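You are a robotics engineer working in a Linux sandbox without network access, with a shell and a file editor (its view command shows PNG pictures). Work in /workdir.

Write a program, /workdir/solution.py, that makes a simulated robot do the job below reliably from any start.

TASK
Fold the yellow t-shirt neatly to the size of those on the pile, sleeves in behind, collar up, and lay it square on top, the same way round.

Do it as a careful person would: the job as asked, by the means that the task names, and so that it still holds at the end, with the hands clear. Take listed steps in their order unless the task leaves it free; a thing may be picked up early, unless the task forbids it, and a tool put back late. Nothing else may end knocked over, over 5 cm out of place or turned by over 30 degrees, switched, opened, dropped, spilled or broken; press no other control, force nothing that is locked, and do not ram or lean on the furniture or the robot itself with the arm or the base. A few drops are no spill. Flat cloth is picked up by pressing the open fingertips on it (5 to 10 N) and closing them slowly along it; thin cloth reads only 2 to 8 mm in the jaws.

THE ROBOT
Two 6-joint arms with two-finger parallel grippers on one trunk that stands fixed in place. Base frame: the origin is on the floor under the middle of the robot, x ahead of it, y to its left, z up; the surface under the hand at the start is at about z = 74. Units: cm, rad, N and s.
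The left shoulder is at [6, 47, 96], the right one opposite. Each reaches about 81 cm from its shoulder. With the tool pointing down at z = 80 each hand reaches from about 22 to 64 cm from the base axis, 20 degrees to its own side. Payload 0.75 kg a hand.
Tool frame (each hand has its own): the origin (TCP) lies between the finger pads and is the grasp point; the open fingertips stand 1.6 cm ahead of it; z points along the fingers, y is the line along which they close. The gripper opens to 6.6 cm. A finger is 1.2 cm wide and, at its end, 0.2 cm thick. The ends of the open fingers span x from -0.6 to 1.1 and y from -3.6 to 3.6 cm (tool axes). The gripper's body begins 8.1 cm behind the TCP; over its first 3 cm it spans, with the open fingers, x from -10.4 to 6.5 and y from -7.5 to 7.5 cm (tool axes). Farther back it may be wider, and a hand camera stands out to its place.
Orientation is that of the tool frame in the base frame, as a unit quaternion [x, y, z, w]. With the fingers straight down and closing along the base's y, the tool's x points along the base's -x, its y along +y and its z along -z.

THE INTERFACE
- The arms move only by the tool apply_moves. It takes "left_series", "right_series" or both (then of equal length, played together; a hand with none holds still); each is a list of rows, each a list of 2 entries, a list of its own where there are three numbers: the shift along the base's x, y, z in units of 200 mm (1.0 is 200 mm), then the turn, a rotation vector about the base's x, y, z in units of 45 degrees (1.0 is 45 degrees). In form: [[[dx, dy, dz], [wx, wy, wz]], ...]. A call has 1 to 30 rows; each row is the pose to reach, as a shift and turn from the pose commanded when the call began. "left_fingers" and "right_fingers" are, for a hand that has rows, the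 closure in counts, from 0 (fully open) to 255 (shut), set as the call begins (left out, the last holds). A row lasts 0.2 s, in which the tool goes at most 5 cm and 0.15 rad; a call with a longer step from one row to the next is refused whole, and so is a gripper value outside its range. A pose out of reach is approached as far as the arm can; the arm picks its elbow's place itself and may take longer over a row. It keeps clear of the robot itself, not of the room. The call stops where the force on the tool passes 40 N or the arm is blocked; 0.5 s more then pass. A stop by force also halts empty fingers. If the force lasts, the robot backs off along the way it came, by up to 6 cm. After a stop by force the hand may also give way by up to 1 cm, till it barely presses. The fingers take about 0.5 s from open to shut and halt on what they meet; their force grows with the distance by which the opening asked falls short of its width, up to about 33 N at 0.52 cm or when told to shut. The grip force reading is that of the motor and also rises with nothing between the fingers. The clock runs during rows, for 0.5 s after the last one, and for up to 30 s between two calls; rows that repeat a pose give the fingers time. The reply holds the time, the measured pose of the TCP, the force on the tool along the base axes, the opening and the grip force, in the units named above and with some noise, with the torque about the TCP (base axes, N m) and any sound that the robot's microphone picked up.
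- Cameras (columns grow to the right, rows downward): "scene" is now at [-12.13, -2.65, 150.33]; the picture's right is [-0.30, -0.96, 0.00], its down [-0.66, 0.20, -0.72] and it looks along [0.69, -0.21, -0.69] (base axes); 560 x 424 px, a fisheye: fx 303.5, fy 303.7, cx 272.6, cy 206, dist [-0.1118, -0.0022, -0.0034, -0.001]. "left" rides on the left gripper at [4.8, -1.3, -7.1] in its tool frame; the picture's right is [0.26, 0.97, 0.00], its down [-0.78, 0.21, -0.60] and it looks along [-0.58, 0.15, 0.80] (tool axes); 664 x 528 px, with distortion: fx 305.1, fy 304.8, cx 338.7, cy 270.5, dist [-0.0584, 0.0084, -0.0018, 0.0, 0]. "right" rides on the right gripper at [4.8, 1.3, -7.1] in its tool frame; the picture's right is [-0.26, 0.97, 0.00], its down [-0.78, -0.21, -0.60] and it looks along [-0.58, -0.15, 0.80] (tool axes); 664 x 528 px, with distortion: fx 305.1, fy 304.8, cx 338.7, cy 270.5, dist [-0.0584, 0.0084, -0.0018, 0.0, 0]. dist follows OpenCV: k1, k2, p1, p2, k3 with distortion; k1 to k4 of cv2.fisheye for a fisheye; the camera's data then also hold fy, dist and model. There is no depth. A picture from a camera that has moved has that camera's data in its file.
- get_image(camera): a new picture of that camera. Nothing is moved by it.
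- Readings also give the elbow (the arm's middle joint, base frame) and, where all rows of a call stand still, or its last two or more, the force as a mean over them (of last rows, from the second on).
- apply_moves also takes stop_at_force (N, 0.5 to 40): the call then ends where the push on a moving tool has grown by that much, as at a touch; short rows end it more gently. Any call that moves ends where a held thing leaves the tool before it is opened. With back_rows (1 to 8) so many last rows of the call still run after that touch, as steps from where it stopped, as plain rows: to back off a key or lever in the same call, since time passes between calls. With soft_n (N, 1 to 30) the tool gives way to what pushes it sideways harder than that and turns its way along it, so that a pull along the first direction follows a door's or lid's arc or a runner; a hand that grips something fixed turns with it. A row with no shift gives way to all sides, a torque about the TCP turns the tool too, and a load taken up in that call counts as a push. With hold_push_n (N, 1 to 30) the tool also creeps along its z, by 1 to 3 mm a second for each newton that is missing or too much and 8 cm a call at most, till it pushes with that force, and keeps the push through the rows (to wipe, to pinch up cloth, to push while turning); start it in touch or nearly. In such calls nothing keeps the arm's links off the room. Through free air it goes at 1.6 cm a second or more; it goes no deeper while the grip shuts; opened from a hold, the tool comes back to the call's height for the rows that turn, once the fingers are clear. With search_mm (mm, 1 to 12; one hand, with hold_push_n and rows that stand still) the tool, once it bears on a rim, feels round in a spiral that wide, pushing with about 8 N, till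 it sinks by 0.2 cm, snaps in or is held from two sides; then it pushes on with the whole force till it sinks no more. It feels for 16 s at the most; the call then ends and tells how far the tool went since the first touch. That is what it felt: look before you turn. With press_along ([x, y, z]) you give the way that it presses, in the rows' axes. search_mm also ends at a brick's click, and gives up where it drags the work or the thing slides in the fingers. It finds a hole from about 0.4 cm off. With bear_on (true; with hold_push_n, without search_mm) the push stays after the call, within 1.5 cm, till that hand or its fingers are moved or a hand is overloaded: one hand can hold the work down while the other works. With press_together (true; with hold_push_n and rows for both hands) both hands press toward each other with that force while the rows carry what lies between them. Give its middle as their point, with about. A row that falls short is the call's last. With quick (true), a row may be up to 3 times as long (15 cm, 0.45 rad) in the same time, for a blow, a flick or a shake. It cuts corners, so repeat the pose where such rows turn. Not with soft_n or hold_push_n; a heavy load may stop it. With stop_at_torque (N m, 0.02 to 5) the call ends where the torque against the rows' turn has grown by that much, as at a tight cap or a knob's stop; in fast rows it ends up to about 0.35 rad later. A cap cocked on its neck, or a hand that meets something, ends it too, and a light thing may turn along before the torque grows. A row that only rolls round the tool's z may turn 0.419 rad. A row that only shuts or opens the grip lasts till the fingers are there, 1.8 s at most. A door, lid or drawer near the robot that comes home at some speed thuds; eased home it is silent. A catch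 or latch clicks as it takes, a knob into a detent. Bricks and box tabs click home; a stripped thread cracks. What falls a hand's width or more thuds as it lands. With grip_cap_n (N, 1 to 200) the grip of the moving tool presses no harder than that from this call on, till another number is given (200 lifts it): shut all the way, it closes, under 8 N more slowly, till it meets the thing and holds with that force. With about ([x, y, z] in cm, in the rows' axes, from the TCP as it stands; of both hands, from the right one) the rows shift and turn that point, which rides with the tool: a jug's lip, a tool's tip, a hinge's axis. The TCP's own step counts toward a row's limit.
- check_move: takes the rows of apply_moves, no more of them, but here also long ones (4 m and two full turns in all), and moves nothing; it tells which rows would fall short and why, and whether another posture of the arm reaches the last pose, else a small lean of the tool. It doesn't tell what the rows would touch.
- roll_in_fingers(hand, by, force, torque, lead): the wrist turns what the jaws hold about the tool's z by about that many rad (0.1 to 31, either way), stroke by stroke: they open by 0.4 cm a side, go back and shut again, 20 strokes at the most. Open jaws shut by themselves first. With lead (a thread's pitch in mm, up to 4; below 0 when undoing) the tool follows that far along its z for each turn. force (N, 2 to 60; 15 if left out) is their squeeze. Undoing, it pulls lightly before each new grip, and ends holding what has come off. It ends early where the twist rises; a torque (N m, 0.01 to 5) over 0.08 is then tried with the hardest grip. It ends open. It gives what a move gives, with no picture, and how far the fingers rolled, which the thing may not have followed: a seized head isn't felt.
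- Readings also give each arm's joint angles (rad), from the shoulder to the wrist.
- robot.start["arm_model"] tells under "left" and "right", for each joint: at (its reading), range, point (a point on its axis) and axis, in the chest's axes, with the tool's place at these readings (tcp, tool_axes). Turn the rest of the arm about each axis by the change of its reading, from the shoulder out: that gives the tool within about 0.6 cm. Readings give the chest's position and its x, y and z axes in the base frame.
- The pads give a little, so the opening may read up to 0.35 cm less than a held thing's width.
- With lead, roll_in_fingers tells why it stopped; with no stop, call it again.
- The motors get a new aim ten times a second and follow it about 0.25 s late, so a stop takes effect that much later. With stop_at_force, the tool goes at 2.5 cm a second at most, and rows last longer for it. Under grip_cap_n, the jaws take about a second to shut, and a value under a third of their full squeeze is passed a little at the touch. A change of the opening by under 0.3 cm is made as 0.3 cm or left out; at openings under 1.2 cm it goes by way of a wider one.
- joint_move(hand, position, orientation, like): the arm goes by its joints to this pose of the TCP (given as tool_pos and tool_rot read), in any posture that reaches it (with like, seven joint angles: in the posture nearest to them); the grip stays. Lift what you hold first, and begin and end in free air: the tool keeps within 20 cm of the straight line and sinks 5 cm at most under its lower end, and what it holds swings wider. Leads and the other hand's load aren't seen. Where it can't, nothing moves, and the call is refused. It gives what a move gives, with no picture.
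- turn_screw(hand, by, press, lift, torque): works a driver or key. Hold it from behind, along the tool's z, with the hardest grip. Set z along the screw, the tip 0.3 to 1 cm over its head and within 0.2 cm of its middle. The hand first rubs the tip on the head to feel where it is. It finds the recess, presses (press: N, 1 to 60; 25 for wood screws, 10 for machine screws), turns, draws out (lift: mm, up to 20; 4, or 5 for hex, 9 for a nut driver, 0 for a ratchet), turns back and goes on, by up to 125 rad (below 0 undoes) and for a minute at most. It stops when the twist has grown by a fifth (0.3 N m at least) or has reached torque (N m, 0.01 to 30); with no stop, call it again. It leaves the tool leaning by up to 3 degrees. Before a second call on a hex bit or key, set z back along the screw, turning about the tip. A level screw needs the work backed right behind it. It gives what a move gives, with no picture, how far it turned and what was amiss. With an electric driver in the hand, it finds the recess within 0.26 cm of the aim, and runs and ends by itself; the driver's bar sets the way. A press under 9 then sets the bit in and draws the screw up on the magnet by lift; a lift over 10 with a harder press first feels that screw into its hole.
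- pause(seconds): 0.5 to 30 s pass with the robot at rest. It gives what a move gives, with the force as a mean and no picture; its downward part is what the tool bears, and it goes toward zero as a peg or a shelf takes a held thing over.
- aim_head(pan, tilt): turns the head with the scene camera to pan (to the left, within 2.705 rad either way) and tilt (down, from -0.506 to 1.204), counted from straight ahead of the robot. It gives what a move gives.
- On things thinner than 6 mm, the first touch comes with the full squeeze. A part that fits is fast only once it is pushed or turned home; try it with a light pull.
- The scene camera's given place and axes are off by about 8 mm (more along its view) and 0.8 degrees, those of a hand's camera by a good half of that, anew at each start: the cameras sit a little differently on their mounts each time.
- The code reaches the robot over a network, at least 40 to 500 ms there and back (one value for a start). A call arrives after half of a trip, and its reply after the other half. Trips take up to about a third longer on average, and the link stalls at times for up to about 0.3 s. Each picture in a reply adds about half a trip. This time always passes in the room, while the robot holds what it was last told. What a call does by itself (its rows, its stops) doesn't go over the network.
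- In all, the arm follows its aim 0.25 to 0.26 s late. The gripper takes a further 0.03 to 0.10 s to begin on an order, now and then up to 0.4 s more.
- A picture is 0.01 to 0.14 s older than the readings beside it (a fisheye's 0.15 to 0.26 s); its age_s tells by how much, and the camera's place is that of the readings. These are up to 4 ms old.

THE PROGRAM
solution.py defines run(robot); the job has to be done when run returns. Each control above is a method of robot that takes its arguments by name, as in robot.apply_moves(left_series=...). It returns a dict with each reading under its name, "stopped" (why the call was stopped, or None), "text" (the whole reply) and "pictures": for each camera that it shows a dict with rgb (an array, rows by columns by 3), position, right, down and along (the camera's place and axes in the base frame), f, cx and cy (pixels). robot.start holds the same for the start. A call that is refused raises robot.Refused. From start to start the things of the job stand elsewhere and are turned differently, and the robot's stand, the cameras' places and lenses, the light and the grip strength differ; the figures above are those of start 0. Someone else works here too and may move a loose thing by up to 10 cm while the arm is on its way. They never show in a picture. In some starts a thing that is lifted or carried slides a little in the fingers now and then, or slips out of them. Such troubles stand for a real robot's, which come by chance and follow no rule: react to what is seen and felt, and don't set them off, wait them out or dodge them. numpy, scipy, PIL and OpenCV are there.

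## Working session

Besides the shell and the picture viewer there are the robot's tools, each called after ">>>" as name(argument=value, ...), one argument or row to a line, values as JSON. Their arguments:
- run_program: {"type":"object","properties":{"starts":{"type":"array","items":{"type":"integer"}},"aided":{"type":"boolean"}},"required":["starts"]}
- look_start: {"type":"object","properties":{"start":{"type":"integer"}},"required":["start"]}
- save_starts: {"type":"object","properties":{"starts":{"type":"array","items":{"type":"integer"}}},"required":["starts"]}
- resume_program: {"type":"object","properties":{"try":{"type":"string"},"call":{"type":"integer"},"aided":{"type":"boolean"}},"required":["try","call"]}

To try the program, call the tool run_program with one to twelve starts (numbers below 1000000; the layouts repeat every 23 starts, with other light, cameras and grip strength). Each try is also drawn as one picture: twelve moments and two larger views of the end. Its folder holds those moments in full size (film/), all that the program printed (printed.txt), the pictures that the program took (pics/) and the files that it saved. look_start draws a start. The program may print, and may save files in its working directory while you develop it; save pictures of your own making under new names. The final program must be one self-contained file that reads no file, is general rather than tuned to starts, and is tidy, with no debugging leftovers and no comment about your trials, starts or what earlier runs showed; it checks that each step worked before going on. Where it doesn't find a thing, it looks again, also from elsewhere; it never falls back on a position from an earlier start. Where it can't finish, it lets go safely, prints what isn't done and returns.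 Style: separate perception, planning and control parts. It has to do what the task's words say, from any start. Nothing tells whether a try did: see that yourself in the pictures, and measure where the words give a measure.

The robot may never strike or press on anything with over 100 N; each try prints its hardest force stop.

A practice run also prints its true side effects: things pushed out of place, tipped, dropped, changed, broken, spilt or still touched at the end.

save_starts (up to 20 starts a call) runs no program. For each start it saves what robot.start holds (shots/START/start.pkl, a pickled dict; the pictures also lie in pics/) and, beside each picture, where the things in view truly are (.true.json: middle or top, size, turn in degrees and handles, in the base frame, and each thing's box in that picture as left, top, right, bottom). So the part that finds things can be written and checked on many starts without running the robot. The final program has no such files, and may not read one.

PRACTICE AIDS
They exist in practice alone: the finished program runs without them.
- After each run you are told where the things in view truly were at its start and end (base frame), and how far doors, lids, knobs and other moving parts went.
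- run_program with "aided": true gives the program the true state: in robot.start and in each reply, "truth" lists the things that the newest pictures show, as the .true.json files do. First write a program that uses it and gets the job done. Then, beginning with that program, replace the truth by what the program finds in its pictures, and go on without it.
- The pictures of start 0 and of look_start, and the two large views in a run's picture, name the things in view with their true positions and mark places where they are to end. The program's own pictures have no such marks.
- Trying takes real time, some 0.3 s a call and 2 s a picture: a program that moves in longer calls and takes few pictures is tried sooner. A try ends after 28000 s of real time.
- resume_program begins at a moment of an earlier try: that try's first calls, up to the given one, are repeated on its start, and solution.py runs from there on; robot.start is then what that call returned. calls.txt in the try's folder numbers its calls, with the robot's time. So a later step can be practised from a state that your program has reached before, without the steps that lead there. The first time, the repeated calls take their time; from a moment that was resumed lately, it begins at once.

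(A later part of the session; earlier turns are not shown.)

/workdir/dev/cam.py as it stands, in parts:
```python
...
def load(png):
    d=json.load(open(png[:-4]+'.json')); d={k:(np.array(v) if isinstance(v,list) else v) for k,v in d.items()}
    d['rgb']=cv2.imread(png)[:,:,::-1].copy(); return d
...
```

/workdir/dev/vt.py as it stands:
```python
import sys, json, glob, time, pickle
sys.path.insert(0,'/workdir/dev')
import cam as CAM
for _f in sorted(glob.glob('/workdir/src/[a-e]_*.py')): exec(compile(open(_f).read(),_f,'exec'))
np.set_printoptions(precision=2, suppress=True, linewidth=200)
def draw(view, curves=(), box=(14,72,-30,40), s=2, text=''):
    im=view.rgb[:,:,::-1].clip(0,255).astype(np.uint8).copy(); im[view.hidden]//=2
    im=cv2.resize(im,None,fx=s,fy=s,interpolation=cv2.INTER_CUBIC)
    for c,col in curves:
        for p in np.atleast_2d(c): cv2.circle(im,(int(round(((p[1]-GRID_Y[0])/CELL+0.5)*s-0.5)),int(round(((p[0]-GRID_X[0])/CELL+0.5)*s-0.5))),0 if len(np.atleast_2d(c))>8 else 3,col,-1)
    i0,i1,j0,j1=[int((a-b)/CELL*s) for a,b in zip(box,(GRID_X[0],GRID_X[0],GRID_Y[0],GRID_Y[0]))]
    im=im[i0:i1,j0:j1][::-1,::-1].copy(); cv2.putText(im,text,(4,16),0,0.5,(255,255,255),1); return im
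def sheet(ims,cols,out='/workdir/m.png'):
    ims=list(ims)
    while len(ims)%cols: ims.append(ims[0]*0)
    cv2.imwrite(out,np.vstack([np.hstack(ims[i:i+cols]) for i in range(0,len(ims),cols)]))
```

```bash
cd /workdir; cat dev/sv.py dev/cu.py dev/an8.py; ls runs | tail -30
```

```text
"""sv.py run cols stage... : views (in the shirt's frame) at the first look that plans a stage: 1 first side, 2 second side, 3 half fold, 4 packet"""
from st import *
def looks(d):
    """stage -> list of (call, frame)"""
    L=stage_pics(d); out={}; laid=0; flipped=None
    for c,kind,l in L:
        if kind=='laid': laid+=1
        if kind=='collar' and flipped is None: flipped=laid
        m=re.search(r'\((-?[\d.]+),(-?[\d.]+),(-?\d+)\)',l)
        if flipped is not None and m and kind in('collar','shirt','pile'):
            st=laid-flipped+1; f=Frame((float(m[1]),float(m[2])),float(m[3]))
            if (st,kind) in((1,'collar'),(2,'shirt'),(3,'collar')): out.setdefault(st,[]).append((c,f))
            if kind=='pile': pile=f
        if kind=='outline': out[4]=[(c,pile)]
    return out
def framed(view,f,box,S=7,text='',lines=()):
    u,v=np.meshgrid(np.arange(box[1],box[0],-1/S),np.arange(box[3],box[2],-1/S),indexing='ij')
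    im=view.camera.colours(view.camera.pixel(np.dstack([f.at(u,v),np.full(u.shape,view.z)])))[:,:,::-1]
    im=np.clip(im*(215/np.percentile(im.max(-1),98)),0,255).astype(np.uint8).copy()
    for q in lines: cv2.circle(im,(int((box[3]-q[1])*S),int((box[1]-q[0])*S)),0,(255,255,255),-1)
    cv2.putText(im,text,(4,16),0,0.5,(255,255,255),1); return im
FB={1:(-43,4,-26,26),2:(-43,4,-26,14),3:(-43,4,-14,14),4:(-15,15,-15,15)}
if __name__=='__main__':
    run,cols=sys.argv[1],int(sys.argv[2]); k=int(sys.argv[3]); S=float(sys.argv[4]) if len(sys.argv)>4 else 7; ims=[]
    for r in run.split(','):
      for d in dirs(r):
        lk=looks(d).get(k)
        if not lk: continue
        c,f=lk[0]; view=view_of(d,pic_at(d,c),TABLE+{1:.4,2:.6,3:1,4:5}[k])
        lines=[(u,s*9) for u in np.arange(-40,3) for s in(1,-1)] if k<4 else [(u,s*9) for u in np.arange(-10,11) for s in(1,-1)]+[(s*9.95,v) for v in np.arange(-9,10) for s in(1,-1)]
        ims.append(framed(view,f,FB[k],S,d.split('start')[1],lines))
        if k==3:
            us=(-3,-6,-10,-15,-20,-25,-30,-35)
            print(d.split('start')[1].rjust(4),*[np.array([view.edge(f.at(u+np.array([-.3,0,.3])),s*f.v) for u in us]).round(1) for s in(1,-1)],'len',round(view.edge(f.at(-20,np.linspace(-3,3,5)),-f.u)+20,1))
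    sheet(ims,cols)
"""cu.py run : rectified hand-camera close-ups with the true top slab's outline"""
from vt import *
import os
def pinhole(pic,place,axes,P):
    x,y,z=np.moveaxis((P-place)@axes.T,-1,0); x,y=x/z,y/z
    k1,k2,p1,p2,k3=pic['dist']; r2=x*x+y*y; g=1+k1*r2+k2*r2**2+k3*r2**3
    xd=x*g+2*p1*x*y+p2*(r2+2*x*x); yd=y*g+p1*(r2+2*y*y)+2*p2*x*y
    return np.stack([pic['f']*xd+pic['cx'],pic['fy']*yd+pic['cy']],-1)
def closeup(d,z=79.6,S=10,R=16):
    c=pickle.load(open(d+'/close.pkl','rb')); pic=c['pic']
    p0,r0=np.array(c['read'][0]),Rot.from_quat(c['read'][1]); p1,r1=np.array(c['true'][0]),Rot.from_quat(c['true'][1])
    dr=r1*r0.inv(); place=p1+dr.apply(np.array(pic['position'])-p0); axes=dr.apply([pic[k] for k in('right','down','along')])
    s,slabs=c['things']
    top=Frame(slabs[0]['centre'][:2],slabs[0]['yaw']+90) if slabs else Frame(c['pile'][:2],c['pile'][2])
    u,v=np.meshgrid(np.arange(R,-R,-1/S),np.arange(R,-R,-1/S),indexing='ij')
    P=np.dstack([top.at(u,v),np.full(u.shape,z)])
    px=pinhole(pic,place,axes,P).astype(np.float32)
    im=cv2.remap(pic['rgb'][:,:,::-1].copy(),px[...,0],px[...,1],cv2.INTER_LINEAR)
    im=np.clip(im*(200/np.percentile(im.max(-1),98)),0,255).astype(np.uint8)
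    f=lambda q:(int((R-q[1])*S),int((R-q[0])*S))
    cv2.rectangle(im,f((9.95,9)),f((-9.95,-9)),(255,255,255),1)
    cv2.rectangle(im,f((11.45,10.5)),f((-11.45,-10.5)),(0,0,255),1)
    if s:
        for q in top.local(np.array(s['corners'])[:,:2]): cv2.circle(im,f(q),3,(255,0,0),-1)
        for q in top.local(np.array(s['own_corners'])[:,:2]): cv2.circle(im,f(q),3,(0,255,0),-1)
        cv2.circle(im,f(top.local(s['neck'][:2])),3,(255,0,255),-1)
    cv2.putText(im,d.split('start')[1],(4,16),0,0.6,(255,255,255),1)
    return im
if __name__=='__main__':
    ds=sorted(glob.glob(f'/workdir/runs/{sys.argv[1]}_start*'),key=lambda d:int(d.split('start')[1]))
    sheet([closeup(d) for d in ds if os.path.exists(d+'/close.pkl')],4)
from sv import *
num=lambda s:np.array(list(map(float,s.split())))
for r in sys.argv[1:]:
  for d in dirs(r):
    L=stage_pics(d); lk=looks(d)
    if 4 not in lk: continue
    c=lk[3][0][0]; ls=[l for cc,k,l in L if cc==c]
    sh=[l for l in ls if '] shirt' in l][0]; co=[l for l in ls if '] collar' in l][0]
    ne=num(re.search(r'neck err \[(.*?)\]',co)[1]); hem=num(re.search(r'hem \[(.*?)\]',sh)[1]); top=float(re.search(r'top ([\d.]+)',sh)[1])
    pk=[l for cc,k,l in L if k=='packet'][0]; g=lambda k:num(re.search(k+r' \[(.*?)\]',pk)[1])
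    C=g('corners').reshape(4,2); far=C[C[:,0]>0]; near=C[C[:,0]<0]; far=far[np.argsort(-far[:,1])]; near=near[np.argsort(-near[:,1])]
    pe=num(re.search(r'true \[(.*?)\]',[l for l in ls if '] pile' in l][0])[1])
    print(d.split('start')[1].rjust(4),'strip neck',ne,'hem',hem,'top',top,'| pile err',pe,'| neck',g('neck'),'far',far[:,1],'mid %.1f w %.1f'%(far[:,1].mean(),-np.diff(far[:,1])[0]),'near u',near[:,0],'mid %.1f w %.1f'%(near[:,1].mean(),-np.diff(near[:,1])[0]),'hem',g('hem'))
027_start6
027_start67
027_start9
028_start1
028_start11
028_start14
028_start21
028_start22
028_start44
028_start5
028_start67
028_start7
028_start8
028_start9
028_start90
029_start1
030_start1
031_start1
032_start0
032_start10
032_start12
032_start13
032_start15
032_start17
032_start2
032_start20
032_start21
032_start3
032_start5
032_start9
```

```bash
cd /workdir/dev; python sv.py 032 6 3 8
```

```text
   0 [7.6 7.6 7.5 7.4 7.4 7.4 7.3 7.4] [7.4 7.3 7.4 7.  7.  7.  7.1 7.3] len 38.5
   2 [7.1 6.9 6.8 6.6 6.8 6.7 6.4 5.5] [7.1 7.  6.9 6.8 7.  7.2 7.5 8.4] len 37.1
   3 [7.3 7.  6.9 6.7 6.8 6.7 6.5 5.6] [7.2 7.2 6.9 7.  7.2 7.4 7.7 9. ] len 37.9
   5 [7.5 7.2 6.9 6.7 6.6 6.3 6.2 5.9] [7.7 7.3 7.1 6.9 6.9 6.8 6.8 7. ] len 38.0
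   9 [7.1 6.8 6.6 6.7 6.9 7.1 7.  7.2] [7.2 7.  6.9 7.  7.1 7.1 7.3 7.3] len 37.5
  10 [nan 7.7 7.4 7.2 7.2 7.  6.7 6.2] [nan 7.7 7.6 7.3 7.2 7.2 7.3 7. ] len 40.5
  12 [8.7 8.4 7.6 7.3 7.2 7.  6.5 6.1] [8.3 8.4 8.2 7.7 7.2 6.8 6.7 6.5] len 38.1
  13 [8.7 8.5 8.1 7.8 7.7 7.5 7.1 6.2] [8.9 8.3 7.8 7.6 7.4 7.3 7.3 7.2] len 37.6
  15 [nan 0.2 7.8 7.1 6.2 5.1 4.3 2.8] [ nan  0.9  8.5  7.   6.4  7.9 10.1 11.8] len 39.7
  17 [nan 8.7 8.6 8.  7.8 7.5 7.2 6.9] [nan 8.5 8.5 8.  7.5 7.1 6.9 6.9] len 40.7
  20 [7.9 7.8 7.6 7.4 7.1 6.9 6.7 6.2] [8.1 7.6 7.3 7.1 7.  7.  6.8 6.6] len 38.0
  21 [8.2 7.9 7.5 7.1 6.9 6.6 6.2 5.9] [8.1 8.  7.8 7.3 7.  6.7 6.6 6.8] len 37.3
```

View /workdir/m.png

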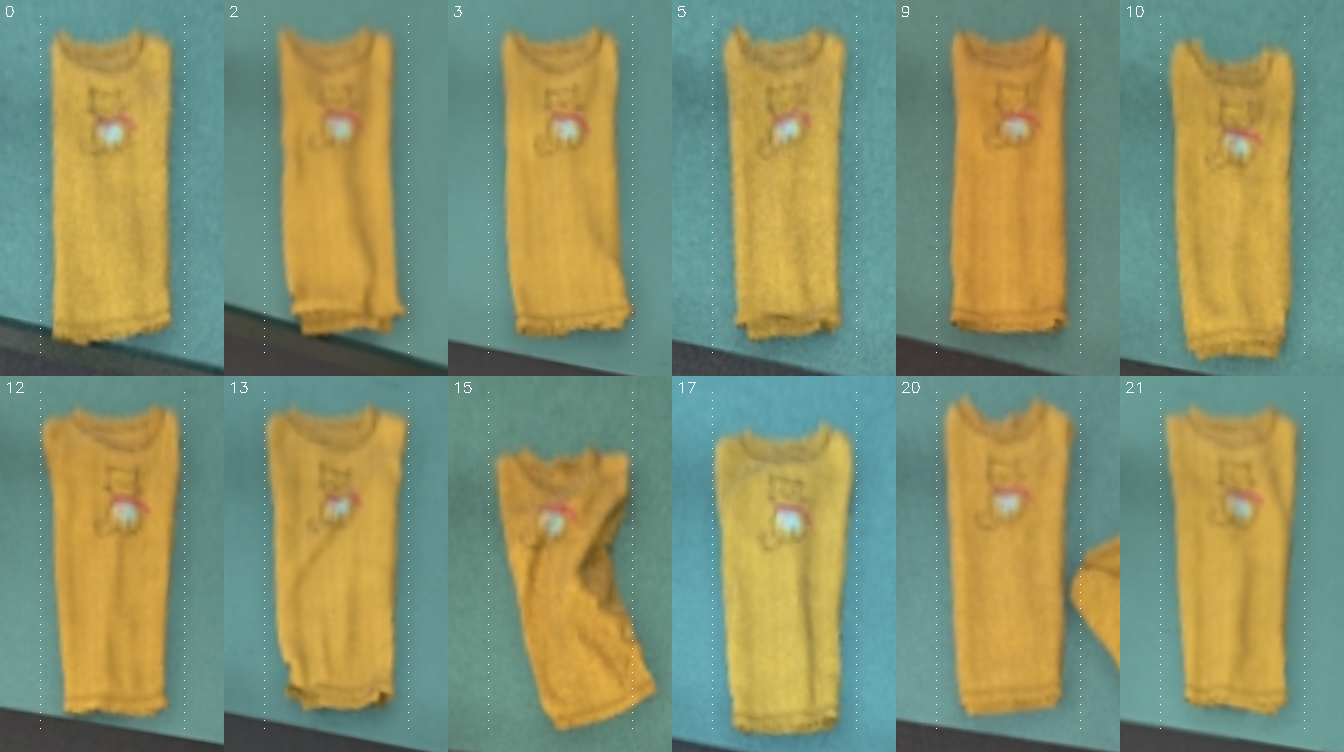

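```bash
cd /workdir; ls; ls -lt dev | head -80; ls runs | sed 's/_start.*//' | uniq -c | awk '{printf "%s:%s ", $2,$1}'
```

```text
__pycache__
dev
m.png
m0.png
m1.png
m2.png
m3.png
pics
runs
shots
solution.py
src
src_028
start0
total 328
-rw-r--r-- 1 agent agent  1441 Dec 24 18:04 w9.py
-rw-r--r-- 1 agent agent  3316 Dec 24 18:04 dry.py
-rw-r--r-- 1 agent agent  6727 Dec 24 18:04 tail.py
-rw-r--r-- 1 agent agent  1034 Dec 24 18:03 t3.py
-rw-r--r-- 1 agent agent   276 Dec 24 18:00 g1.py
-rw-r--r-- 1 agent agent  1036 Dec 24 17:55 an8.py
-rw-r--r-- 1 agent agent  1384 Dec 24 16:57 x1.py
-rw-r--r-- 1 agent agent  1124 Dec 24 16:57 mkx.py
-rw-r--r-- 1 agent agent  2239 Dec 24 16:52 sv.py
-rw-r--r-- 1 agent agent  1943 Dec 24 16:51 cu.py
-rw-r--r-- 1 agent agent  1498 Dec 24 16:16 w8.py
-rw-r--r-- 1 agent agent   872 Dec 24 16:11 z3.py
-rw-r--r-- 1 agent agent   831 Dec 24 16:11 z4.py
-rw-r--r-- 1 agent agent   894 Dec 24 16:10 z2.py
-rw-r--r-- 1 agent agent   496 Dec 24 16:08 z1.py
-rw-r--r-- 1 agent agent  1176 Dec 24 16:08 an7.py
-rw-r--r-- 1 agent agent  1532 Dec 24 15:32 w7.py
-rw-r--r-- 1 agent agent   706 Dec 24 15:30 pw.py
-rw-r--r-- 1 agent agent   780 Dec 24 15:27 lay.py
-rw-r--r-- 1 agent agent  3584 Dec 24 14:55 w6.py
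-rw-r--r-- 1 agent agent   309 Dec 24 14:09 w5.py
-rw-r--r-- 1 agent agent   736 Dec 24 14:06 w4.py
-rw-r--r-- 1 agent agent   268 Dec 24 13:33 w3.py
-rw-r--r-- 1 agent agent   812 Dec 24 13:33 v9.py
-rw-r--r-- 1 agent agent  1431 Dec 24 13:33 st.py
-rw-r--r-- 1 agent agent  2159 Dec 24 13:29 v8.py
-rw-r--r-- 1 agent agent  1822 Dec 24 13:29 v7.py
-rw-r--r-- 1 agent agent   882 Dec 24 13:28 v6.py
-rw-r--r-- 1 agent agent  1281 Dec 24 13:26 w2.py
-rw-r--r-- 1 agent agent  1082 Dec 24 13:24 corr019.pkl
-rw-r--r-- 1 agent agent  2141 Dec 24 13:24 v5.py
-rw-r--r-- 1 agent agent   187 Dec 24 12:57 w1.py
-rw-r--r-- 1 agent agent   481 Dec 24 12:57 mk2.py
-rw-r--r-- 1 agent agent  1070 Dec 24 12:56 vt.py
-rw-r--r-- 1 agent agent   838 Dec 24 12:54 v4.py
-rw-r--r-- 1 agent agent 44512 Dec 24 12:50 calib.pkl
-rw-r--r-- 1 agent agent  2143 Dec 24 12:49 v3.py
-rw-r--r-- 1 agent agent   975 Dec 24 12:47 v2.py
-rw-r--r-- 1 agent agent   530 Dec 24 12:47 v1.py
-rw-r--r-- 1 agent agent  9005 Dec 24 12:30 e9.py
-rw-r--r-- 1 agent agent  9646 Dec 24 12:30 ctl.py
-rw-r--r-- 1 agent agent  2582 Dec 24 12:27 p1.py
-rw-r--r-- 1 agent agent   503 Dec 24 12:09 cmp.py
-rw-r--r-- 1 agent agent  1627 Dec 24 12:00 t2.py
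-rw-r--r-- 1 agent agent   768 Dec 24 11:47 t1.py
-rw-r--r-- 1 agent agent  3435 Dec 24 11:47 head8.py
-rw-r--r-- 1 agent agent  7112 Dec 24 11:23 e8.py
-rw-r--r-- 1 agent agent   596 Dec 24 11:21 om.py
-rw-r--r-- 1 agent agent  6704 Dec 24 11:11 e7.py
-rw-r--r-- 1 agent agent  5336 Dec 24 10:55 e6.py
-rw-r--r-- 1 agent agent  1254 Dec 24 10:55 ops.py
-rw-r--r-- 1 agent agent   988 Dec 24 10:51 e5.py
-rw-r--r-- 1 agent agent  2747 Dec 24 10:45 e4.py
-rw-r--r-- 1 agent agent   363 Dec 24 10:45 mk.py
-rw-r--r-- 1 agent agent  1556 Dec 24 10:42 an3b.py
-rw-r--r-- 1 agent agent   740 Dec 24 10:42 an3.py
-rw-r--r-- 1 agent agent  1195 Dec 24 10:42 kin.py
-rw-r--r-- 1 agent agent  1368 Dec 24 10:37 e3.py
-rw-r--r-- 1 agent agent  1963 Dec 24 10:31 e2.py
-rw-r--r-- 1 agent agent  3318 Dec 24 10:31 lib1.py
-rw-r--r-- 1 agent agent  2038 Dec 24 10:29 cam.py
-rw-r--r-- 1 agent agent   664 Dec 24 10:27 mont.py
-rw-r--r-- 1 agent agent  1491 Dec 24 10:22 e1.py
-rw-r--r-- 1 agent agent  2782 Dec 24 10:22 lib0.py
002:1 004:1 005:3 006:3 009:6 010:1 011:9 012:12 013:12 014:1 015:1 016:1 017:1 018:12 019:12 020:8 021:12 022:1 023:1 024:12 026:12 027:12 028:12 029:1 030:1 031:1 032:12 
```

```bash
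cd /workdir; cut -c1-220 runs/032_start15/log.txt | head -40; python - <<'E'
import pickle
c=pickle.load(open('/workdir/runs/032_start21/close.pkl','rb'))
print(c['things'])
E
```

```text
[0 c0] variant 8 {'V': 8, 'HEM_BITE': 3.3, 'CREASE_AT_COLLAR': 8.4, 'CREASE_AT_HEM': 6.4}
[11 c9] calibrated 8 [ 0.2 -0.  -0.2  0.2  0.1  0.2] [-0.9  0.1  0.1  2.3 -0.4  0. ] [-0.8  0.2 -0.2  2.6  0.3  0. ]
[15 c11] calibration error [0.1 0.  0.  0.  0.  0.2 0.  0.3] raw [-0.4  0.3 -0.7  0.3 -0.4  0.6 -0.4  0.9]
[16 c13] shirt (59.3,-1.0,-0) share 1.00 neck err [-0. -0.] top 74.8 hem [-39.2 -15.2 -39.2  15. ]
[16 c13] corner [-39.2  14.9]
[16 c13] corner [-39.2 -15. ]
[23 c17] pinch l [31.1 10.4 74.1] e[0. 0. 0.] y-90 l1 w0.36 | r [ 31.1 -12.4  74. ] e[0. 0. 0.] y90 l1 w0.37
[24 c18] picked DrawOut True 0.34 0.37
[25 c19] laid l [34.6 10.6 75.5] e[-0.   0.   0.1] y-90 l0 w0.34 | r [ 34.7 -12.5  75.5] e[ 0.1 -0.   0.3] y90 l0 w0.37
[30 c23] shirt (57.8,-0.8,0) share 0.91 neck err [ 0.1 -0. ] top 76.9 hem [-31.9 -15.  -31.9  15. ]
[30 c23] corner [-32.2  14.8]
[30 c23] corner [-32.1 -14.6]
[30 c23] pile (34.5,-36.8,-18) true [ 0.2 -0.2 -0.7] true [ 0.4 -1.1 -2.7]
[37 c27] pinch l [26.9 11.9 74.1] e[0. 0. 0.] y-89 l0 w0.24 | r [ 27.2 -13.6  74. ] e[0. 0. 0.] y90 l0 w0.26
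[39 c28] picked TurnOver True 0.24 0.26
[55 c35] laid l [63.5  8.  75.1] e[-0.3  0.2 -0.8] y-135 l30 w0.22 | r [ 45.  -11.   75.7] e[-0.2 -0.2 -0.2] y45 l1 w0.24
[61 c39] shirt (28.1,23.4,136) share 0.77 neck err [-0.3 -0.2] top 75.9 hem [-38.   14.  -38.  -14.1]
[61 c39] collar (28.6,24.0,135) neck err [-0.3  0.5]
[61 c39] corner [-38.5  13.5]
[69 c43] pinch l [25.9 14.9 74.2] e[0. 0. 0.] y-38 l4 w0.44 | r [50.  -4.4 74. ] e[0. 0. 0.] y141 l11 w0.19
[71 c45] spread ['right']
[76 c48] pinch l [25.9 14.8 74.2] e[ 0.  -0.1 -0. ] y-38 l4 w0.44 | r [49.2 -3.6 74. ] e[0. 0. 0.] y141 l10 w0.0
[78 c50] spread ['right']
[83 c53] pinch l [26.  14.8 74.2] e[ 0.1 -0.1  0. ] y-38 l4 w0.44 | r [48.2 -2.6 74. ] e[0. 0. 0.] y142 l11 w0.0
[85 c55] spread ['right']
[90 c58] pinch l [26.  14.8 74.2] e[ 0.1 -0.1  0. ] y-38 l4 w0.44 | r [47.2 -1.7 74. ] e[0. 0. 0.] y141 l10 w0.22
[91 c59] picked FirstSide True 0.42 0.22
[110 c68] laid l [56.4 23.7 75. ] e[-0.1  0.2 -0.3] y-163 l1 w0.41 | r [30.4 15.5 75.2] e[-0.  -0.1 -0.1] y17 l25 w0.22
[119 c73] shirt (61.4,17.6,14) share 0.48 neck err [-0.5  0.9] top 78.2 hem [-34.9  -4.1 -32.  -11.3]
[119 c73] corner [-34.2 -15. ]
[128 c77] pinch l [59.2  8.  74.6] e[0. 0. 0.] y9 l36 w0.37 | r [33.1  4.2 74. ] e[0. 0. 0.] y194 l6 w0.39
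[129 c78] picked SecondSide True 0.37 0.37
[135 c81] laid l [58.7  8.7 75.2] e[-0.1  0.1 -0.1] y9 l36 w0.37 | r [32.7  3.8 74.3] e[-0.2 -0.4 -0.5] y194 l6 w0.37
[142 c85] pile (34.5,-36.8,-18) true [ 0.2 -0.2 -0.7] true [ 0.5 -1.1 -2.7]
[142 c85] push way 90 len 21.4 drift 0 turn 11 aside -1.0 lean 26 side [9.1 0. ]
[150 c90] STOP stopped in row 4 (right hand): the force on the tool passed its limit at 40 N (the readings are from after the stop); the commanded pose is now the me l [ 38.4  39.8 104. ] e[ 0.4 -0.2  2. ] y-75 l3 w4.96 
[152 c91] shoved [ 33.7 -44.9  75.9] 72 aim [ 37.2 -32.4  74.9]
[154 c93] pile (35.0,-35.4,-17) true [ 0.3 -0.2  0.3] true [ 0.6 -1.3 -3.7]
[154 c93] push way 90 len 19.9 drift 1 turn 10 aside -1.0 lean 26 side [ 9.4 -0.9]
[163 c99] STOP stopped in row 3 (right hand): the force on the tool passed its limit at 40 N (the readings are from after the stop); the commanded pose is now the me l [ 38.   40.1 101.6] e[-0.   0.1 -0.4] y-76 l1 w4.96 
({'name': 'yellow t-shirt', 'centre': [34.9, -28.8, 79.4], 'corners': [[26.0, -21.3, 80.3], [25.4, -34.4, 80.8], [43.6, -38.1, 78.5], [44.1, -19.5, 78.5]], 'top_z': 81.7, 'own_corners': [[41.9, -24.8, 78.5], [40.5, -32.6, 78.5], [42.7, -28.4, 78.8], [41.8, -31.7, 78.2]], 'lies_open': 0.3, 'neck': [45.3, -30.0, 78.2]}, [{'name': 'folded yellow t-shirt', 'centre': [35.7, -28.0, 77.0], 'size': [18.0, 19.9, 2.0], 'yaw': -96.0, 'tilt': 0, 'foot_top_z': [76.0, 78.1]}, {'name': 'folded yellow t-shirt', 'centre': [36.2, -27.4, 75.0], 'size': [18.0, 19.9, 2.0], 'yaw': -98.0, 'tilt': 0, 'foot_top_z': [73.7, 76.2]}])
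```

```bash
cd /workdir/dev; for f in e5.py e6.py e7.py e8.py w6.py w7.py w8.py x1.py; do echo "#### $f"; head -c 2600 $f; done
```

```text
#### e5.py
def short(t): return ' | '.join(l for l in t.split('\n') if not l.startswith(('left_', 'right_', 'chest', 'head', 'left joints', 'right joints')))
def run(robot):
    b = Rig(robot)
    x0, y0 = 20.1, -1.0
    P = lambda u, w, z=TABLE: np.array([x0 + u, y0 + w, z])
    poses = {'left': b.reachable('left', P(33.5, 9), 0, along=0), 'right': Pose(P(3, 9), attitude(0, (-10, 0)))}
    orig = robot.apply_moves
    def spy(**k):
        c = robot.check_move(**{a: v for a, v in k.items() if 'series' in a}); print('CHECK', {a: v for a, v in c.items() if a != 'pictures'})
        r = orig(**k); print(len(k['left_series']), short(r['text']), [a for a in r if not a.startswith(('left_', 'right_'))]); return r
    class W: apply_moves = staticmethod(spy)
    b.robot = W
    b.through({h: [p.at(96), p.at(80), p.at(77)] for h, p in poses.items()}, step=[4.5, 4.5, 2.5], width={h: 3.5 for h in HANDS}); b.show('above')
    b.through({h: [p.at(77)] for h, p in poses.items()}); b.show('above')
#### e6.py
def probe(robot, b):
    h = 'left'; a = b.arm[h]
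    for yaw, lean in ((0, (0, 0)), (0, (15, 0)), (0, (30, 0)), (0, (-15, 0)), (-45, (0, 0)), (-45, (14, -14)), (-90, (0, 0)), (-90, (0, -25)), (-135, (0, 0)), (-180, (0, 0)), (90, (0, 0)), (-90, (30, 0))):
        lo, hi, why = 12, 36, ''
        for _ in range(5):
            x = (lo + hi) / 2; rows = []
            for pose in (Pose([36, 10, 90], attitude(yaw / 2, lean)), Pose([36, 10, 85], attitude(yaw, lean)), Pose([36, 10, 74.3], attitude(yaw, lean)), Pose([x, 10, 74.3], attitude(yaw, lean))):
                rows.append([((pose.tcp - a.command[0]) / 20).tolist(), ((pose.r * a.command[1].inv()).as_rotvec() / (np.pi / 4)).tolist()])
            t = robot.check_move(left_series=rows)['text']
            if 'every row' in t: hi = x
            else: lo = x; why = t
        log(yaw, lean, hi, why[:150])


def tuck(b, pts, inward, H, op=5, lean=0, out=0.0, pics=True):
    """pts: hand -> xy on the crease"""
    yaw = wrap(2 * (bearing(inward) - 90)) / 2
    base = {h: b.reachable(h, xyz(p, TABLE), yaw, along=yaw) for h, p in pts.items()}
    pinch(b, base, op, pics=False)
    at = lambda h, k, dz=0, o=0, l=0: Pose(xyz(pts[h] + inward * (H[h] * k - o), TABLE + H[h] * k + dz), Rot.from_rotvec(np.radians(l) * np.array([inward[1], -inward[0], 0])) * base[h].r)
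    b.through({h: [at(h, 0.1, 1), at(h, 1, 0.5)] for h in pts}, step=2.2); b.show('up')
    b.through({h: [at(h, 0.5, 0, 1, lean / 2), at(h, 0, 0.8, out, lean)] for h in pts}, step=1.8); b.show('down')
    b.play({h: [b.arm[h].goal] for h in pts}, width={h: 2.5 for h in pts})
    b.through({h: [b.arm[h].goal.moved(*(-inward * 2.5), 0), b.arm[h].goal.moved(*(-inward * 3.5), 6)] for h in pts}, step=2.2)


def run(robot):
    b = Rig(robot); v = key(robot, KEYS); log('variant', v)
    robot.aim_head(pan=0.0, tilt=0.9)
    if v == 0: return probe(robot, b)
    shirt, pile = truth(robot)
    c = np.array(shirt['own_corners'])[:, :2]; o = (c[0] + c[1]) / 2; ev = (c[1] - c[0]) / np.linalg.norm(c[1] - c[0]); eu = np.array([ev[1], -ev[0]])
    P = lambda u, w: o + u * eu + w * ev
    if v < 5:
        for s, far, near in ((1, 'left', 'right'), (-1, 'right', 'left')):
            tuck(b, {far: P(33.5, 9 * s), near: P(4.5, 9 * s)}, -s * ev, {far: 13, near: 8}, op=(5, 5, 4, 4)[v - 1], out=(0, 1, 0.5, 1)[v - 1])
            park(b)
            shirt, _ = truth(robot)
        b.through({'left': [Pose([28, 3, 100], attitude(0, (-15, 0)))]}); b.pic('left'); park(b, False)
        h = 'right'; yaw = 90
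        mid = np.array([shirt['neck'][0] - 19.5, -1])
        pinch(#### e7.py
def grip_pose(b, h, xy, yaw, z=TABLE, slack=25, limit=57.5, lean0=0):
    """Least awkward pose with both fingertips level, closing about along unit(yaw + 90)."""
    arm, best = b.arm[h], None
    for dy in range(-slack, slack + 1, 5):
        for lean in range(-50, 51, 2):
            cost = abs(lean - lean0) + 1.2 * abs(dy)
            if best and cost >= best[0]: continue
            pose = Pose(xyz(xy, z), attitude(yaw + dy, lean * unit(yaw + dy)))
            if arm.stretch(pose) > limit: continue
            body = pose.tcp + pose.r.apply([[x, y, -8.1] for x in (-3.6, 6.5) for y in (-7.3, 7.3)])
            if ((body[:, 0] < 18.2) & (body[:, 2] < 85)).any(): continue
            best = (cost, pose)
    return best[1]


def pinch(b, poses, opening=5, force=7, level=TABLE):
    hs = list(poses)
    b.through({h: [p.at(max(86, min(b.arm[h].goal.p[2], 90))), p.at(level + 5), p.at(level + 0.7)] for h, p in poses.items()}, step=[4.5, 4.5, 2.2], width={h: opening for h in hs}); b.show('above', hs)
    b.play({h: [poses[h].at(b.arm[h].goal.p[2])] * 4 for h in hs}, hold_push_n=force, press_along=[0, 0, -1]); b.show('press', hs)
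    b.play({h: [b.arm[h].goal] * 6 for h in hs}, width={h: 0 for h in hs}, hold_push_n=force, grip_cap_n=30, press_along=[0, 0, -1]); b.show('closed', hs)


def turned(r, outward, deg):
    """r turned so that the fingers point against outward"""
    return Rot.from_rotvec(np.radians(deg) * np.array([-outward[1], outward[0], 0])) * r


def release(b, hs, outward, far=2.5, op=2.5):
    b.play({h: [b.arm[h].goal] for h in hs}, width={h: op for h in hs})
    b.through({h: [b.arm[h].goal.moved(*(outward * far), 0), b.arm[h].goal.moved(*(outward * (far + 1)), 7)] for h in hs}, step=[2.2, 4])


def tuck(b, pts, ends, outward, H, yaws, op=5, lean0=None, level=TABLE, zend=0.8):
    base = {h: grip_pose(b, h, p, yaws[h], lean0=(lean0 or {}).get(h, 0)) for h, p in pts.items()}
    pinch(b, base, op, level=level)
    apex = {h: xyz(ends[h] - outward * H[h], TABLE + H[h] + 0.5) for h in pts}
    b.through({h: [base[h].at(TABLE + 2), Pose(apex[h], base[h].r)] for h in pts}, step=2.2); b.show('up')
    b.pic('scene')
    b.through({h: [Pose(xyz(ends[h] - outward * (H[h] / 2 - 1), TABLE + H[h] / 2), base[h].r), Pose(xyz(ends[h], TABLE + zend), base[h].r)] for h in pts}, step=1.8); b.show('down')
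    release(b, list(pts), outward)


def aside(b):
    b.through({h: [b.arm[h].goal.at(max(84, b.arm[h].goal.p[2])), Pose([32, s * 34, 96], attitude(-s * 20))] for h, s in (('left', 1), ('right', -1))}, width={h: 5 for h in HANDS})
    r = b.robot.get_imag#### e8.py
def grip_pose(b, h, xy, yaw, z=TABLE, slack=25, limit=57.5, lean0=0):
    """Least awkward pose with both fingertips level, closing about along unit(yaw + 90)."""
    arm, best = b.arm[h], None
    for dy in range(-slack, slack + 1, 5):
        for lean in range(-50, 51, 2):
            cost = abs(lean - lean0) + 1.2 * abs(dy)
            if best and cost >= best[0]: continue
            pose = Pose(xyz(xy, z), attitude(yaw + dy, lean * unit(yaw + dy)))
            if arm.stretch(pose) > limit: continue
            body = pose.tcp + pose.r.apply([[x, y, -8.1] for x in (-3.6, 6.5) for y in (-7.3, 7.3)])
            if ((body[:, 0] < 18.2) & (body[:, 2] < 85)).any(): continue
            best = (cost, pose)
    return best[1]


def pinch(b, poses, opening=5, force=6, level=TABLE):
    hs = list(poses)
    assert b.through({h: [p.at(84), p.at(level + 4), p.at(level + 0.7)] for h, p in poses.items()}, step=[4.5, 4.5, 2.2], width={h: opening for h in hs}); b.show('above', hs)
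    for k in range(3):
        b.play({h: [poses[h].at(b.arm[h].goal.p[2])] * 4 for h in hs}, hold_push_n=force, press_along=[0, 0, -1]); b.show('press', hs)
        ok = b.play({h: [b.arm[h].goal] * 6 for h in hs}, width={h: 0 for h in hs}, hold_push_n=force, grip_cap_n=30, press_along=[0, 0, -1]); b.show('closed', hs)
        if not ok:
            log(b.reply['text'][:900])
            b.play({h: [b.arm[h].goal] * 5 for h in hs}, width={h: 0 for h in hs}); b.show('closed again', hs)
        hs = [h for h in hs if b.arm[h].width < 0.17]
        if not hs: return
        log('MISS', hs)
        b.play({h: [b.arm[h].goal.moved(0, 0, 1.5)] * 3 for h in hs}, width={h: opening + 0.7 for h in hs}, grip_cap_n=200)
        b.through({h: [poses[h].at(level + 0.5)] for h in hs}, step=1); force += 2
    assert False


def turned(r, outward, deg):
    """r turned so that the fingers point against outward"""
    return Rot.from_rotvec(np.radians(deg) * np.array([-outward[1], outward[0], 0])) * r


def release(b, hs, outward, far=2.5, op=2.5):
    b.play({h: [b.arm[h].goal] for h in hs}, width={h: op for h in hs})
    b.through({h: [b.arm[h].goal.moved(*(outward * far), 0), b.arm[h].goal.moved(*(outward * (far + 1)), 7)] for h in hs}, step=[2.2, 4])


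def tuck(b, pts, ends, outward, H, yaws, op=5, lean0=None, level=TABLE, zend=0.8):
    base = {h: grip_pose(b, h, p, yaws[h], lean0=(lean0 or {}).get(h, 0)) for h, p in pts.items()}
    pinch(b, base, op, level=level)
    apex = {h: xyz(ends[h] - outward * H[h], TABLE + H[h] + 0.5) for h in pts}
    b.through({h: [base[h].at(TABLE + 2), Pose(apex[h], b#### w6.py
USE_TRUTH = True
def variant(v):
    return dict(MODE='RRRRZZZZYYYY'[v], CREASE_AT_HEM=(5.5, 6.2, 7, 6.2, 8, 8, 7.3, 7.3, 8.3, 8.3, 8.3, 7.5)[v], CREASE_AT_COLLAR=(9, 8.8, 8.6, 9.3, 8.5, 8.5, 8.7, 8.7, 8.6, 8.6, 8.6, 8.8)[v],
                LIFT=(0, 0, 0, 0, 15, 13, 15, 17, 15, 16.5, 15, 16.5)[v], N5=((3.2, 4.5), (4, 5.5), (2.2, 4.5), (3.2, 3.5))[v % 4])
LEAN2 = 35
def across(frame, z, half):
    return {h: Pose(xyz(frame.at(0, SIDE[h] * half), TABLE + z), frame.heading - SIDE[h] * 90, -SIDE[h] * LEAN2 * frame.v) for h in HANDS}
def grips_across(arms, frame, half, z):
    return {h: grip_pose(arms[h], frame.at(0, SIDE[h] * half), frame.heading - SIDE[h] * 90, LEAN2, TABLE + z) for h in HANDS}
hanging_half_fold = plan_half_fold
def plan_half_fold(arms, strip, pile):
    if MODE == 'R': return hanging_half_fold(arms, strip, pile)
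    g = HALF_FOLD_GRIP; middle = strip.moved(-HALF_FOLD - (0.5 if MODE == 'Y' else 0)); grips = grips_across(arms, middle, g, 0.3); g += 0.1
    if MODE == 'Z':
        last = pile.moved(FOLDED[0, 0] + FOLD_BEYOND_GRIP); first = pile.moved(17)
        way = [(across(middle.moved(1), 3, g), 2), (across(middle.moved(8), LIFT, g), 2.2), (across(first.moved(0, 12, 15), LIFT, g), 2.2), (across(first.moved(0, -1), LIFT, g), 2),
               (across(pile.moved(11), LIFT - 1, g), 1.8), (across(pile.moved(1), PILE_HEIGHT + 4, g), 1.8), (across(last, PILE_HEIGHT + 2.2, g), 1.8)]
        return grips, way, last.moved(turn=180)
    back = min(17.5, (middle.origin[0] - 28.3) / middle.u[0])
    last = middle.moved(-back)
    way = [(across(middle.moved(1.5), 3, g), 2), (across(middle.moved(9), LIFT, g), 2.2), (across(middle.moved(0), LIFT, g), 2), (across(last.moved(7), LIFT - 5, g), 1.8), (across(last, 2.0, g), 1.8)]
    STATE['packet'] = last.moved(HALF_FOLD - 1.5)
    return grips, way, last.moved(turn=180)
def plan_n5(arms, view, pile):
    p = STATE['packet']
    left, right = side_edges(view, p, -15, -4); p = p.moved(0, (left - right) / 2)
    end = np.mean([view.edge(p.at(-8, s * np.array([5.5, 6, 6.5])), p.u) for s in (1, -1)]) - 8
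    s, _ = true_things(); log('on table: end', end, 'fold', view.edge(p.at(-8, np.array([-4., 0, 4])), -p.u) + 8, 'neck', p.local(s['neck'][:2]), 'hem', p.local(np.array(s['own_corners'])[:2, :2]).ravel(), 'corners', p.local(np.array(s['corners'])[:, :2]).ravel(), s['top_z'])
    line = p.moved(end - N5[0]); g = 6.0; grips = grips_across(arms, line, g, 0.8); g += 0.1
    last = pile.moved(9.0 - N5[0] + 0.5); free = 19.5 - N5[0] + 1; first = last.moved(-free + 0.5)
    way = [(across(line.moved(-1), 3.5, g)#### w7.py
USE_TRUTH = False
def variant(v): return dict(V=v)
def close_up(job): pass
def do(self):
    self.calibrate(); H = self.hands; rng = np.random.default_rng(V)
    shirt = find_shirt(TopView(self.look(-180, 180)), range(-30, 31, 6))
    combos = [(f, c, o) for f in (4, 6.5, 9.5) for c, o in ((30, 5), (7, 5), (200, 5), (30, 6.6), (30, 3.6), (7, 6.6))]
    for k, i in enumerate(rng.permutation(18)):
        force, cap, opening = combos[i]
        u = (-36, -30, -24)[k % 3] + rng.uniform(-.7, .7)
        grips = {h: grip_pose(self.arms[h], shirt.at(u, SIDE[h] * (8 + rng.uniform(-.7, .7))), shirt.heading - SIDE[h] * 170, -6) for h in HANDS}
        if k == 0: H.hover(grips, opening)
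        else: H.follow([({h: p.moved(z=3) for h, p in grips.items()}, 4), ({h: p.moved(z=0.75) for h, p in grips.items()}, 1.5)], opening=opening, grip_cap_n=200)
        press = H.pressing(force)
        H.play({h: [p.at(H.arms[h].goal.p[2])] * 4 for h, p in grips.items()}, **press)
        st = H.stay(grips, 12 if cap == 7 else 6, opening=0, grip_cap_n=cap, **press)
        w0 = [a.width for a in self.arms.values()]
        if cap == 7 or st: H.stay(grips, 2, opening=0, grip_cap_n=30)
        log('TRIAL', k, round(u), force, cap, opening, *w0, *[a.width for a in self.arms.values()], int(bool(st)), *[round(a.pose.p[2], 2) for a in self.arms.values()])
        H.stay(grips, 3, opening=opening, grip_cap_n=200, **H.pressing(3))
        H.follow([({h: p.moved(z=3) for h, p in H.goals().items()}, 3)])
    self.look(-180, 180)
Job.do = do
#### w8.py
USE_TRUTH = True
def variant(v):
    first, last = ((27.5, 26, -33), (55.5, -2, -45)) if v % 3 == 0 else ((25.7, 26.5, -41), (54.5, -1.5, -45)) if v % 3 == 1 else ((30.5, 24.5, -35), (57.2, -2.8, -46))
    TurnOver.FIRST, TurnOver.LAST = Frame(first[:2], first[2]), Frame(last[:2], last[2])
    return dict(V=v, TILT_ALLOWED=(0, 12)[v % 2], CREASE_AT_COLLAR=(8.3, 8.0)[v // 6], CREASE_AT_HEM=(6.6, 6.2)[v // 6])
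#---
old_close_up = close_up
def close_up(job):
    old_close_up(job)
    if V not in (0, 1, 2): return
    H = job.hands; base = OntoPile(H.arms, Frame((63, 15.5), 11), Frame((40, -10), 0))
    H.travel({h: p.at(92) for h, p in base.way(base.grips)[-1][0].items()}, 2.8)
    for heading in (-20, -10, 0, 10, 20):
        row = []
        for x in (27, 29, 31, 33, 35, 37):
            F = OntoPile(H.arms, Frame((63, 15.5), 11), Frame((x, -18), heading)); series = {}
            for h, pose in F.way(F.grips)[-1][0].items():
                arm = H.arms[h]; p0, r0 = arm.command; series[h + '_series'] = []
                for q in (pose.moved(z=8), pose, pose.moved(2.5 * F.outward), pose.moved(3.5 * F.outward, 7)):
                    p, r = arm.led(q, arm.inverse(q, arm.angles)); series[h + '_series'].append([((p - p0) / 20).tolist(), ((r * r0.inv()).as_rotvec() / (np.pi / 4)).tolist()])
            try: text = job.robot.check_move(**series)['text']
            except Exception as e: text = 'ERR ' + str(e)
            log('CHECK', heading, x, text[:300].replace('\n', ' '))
#### x1.py
PICS = False; PITCH = 0; APART = 0.1; DRAG = 0; SHORT = 0
def way(self, grips):
    aside = {h: self.middle.local(grips[h].p[:2])[1] + APART * SIDE[h] for h in HANDS}
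    first, free = self.last.moved(HALF_FOLD - 0.5 - SHORT), PILE_HEIGHT + HALF_FOLD + 2
    def hands(frame, z, pitch=0):
        return {h: Pose(xyz(frame.at(0, aside[h]), TABLE + z), frame.heading - SIDE[h] * 90, -SIDE[h] * self.LEAN * frame.v + pitch * frame.u) for h in HANDS}
    return [(hands(self.middle, 3), 2), (hands(self.middle, free - PILE_HEIGHT), 2.5), (hands(first.moved(0, 16), free), 2.5),
            (hands(first, free, PITCH), 2), (hands(first.moved(-1), free - 4, PITCH), 1.5),
            (hands(first.moved(-9.5), PILE_HEIGHT + 9.5, PITCH), 1.8), (hands(self.last, PILE_HEIGHT + 2.2, PITCH / 2), 1.8)]
OntoPile.way = way
old_carry = Hands.carry
def carry(self, way):
    if PICS:
        for part in (way[:1], way[1:3], way[3:4], way[4:5]):
            self.follow(part)
            for c in ('scene', 'left', 'right'): self.robot.get_image(camera=c)
        way = way[5:]
    old_carry(self, way)
Hands.carry = carry
def run(robot):
    job = resumed(robot); log(TAG); job.pile = Frame((35.5, -16.8), -6)
    try:
        job.lay_on_pile(11)
        outline_about(TopView(job.look(-60, -6), TABLE + 4), job.pile)
        close_up(job)
    except Exception: log(traceback.format_exc()[-600:])
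```

```bash
cd /workdir/dev; python cu.py 032; cp ../m.png ../m1.png; python cu.py 028
```

```text
(no output)
```

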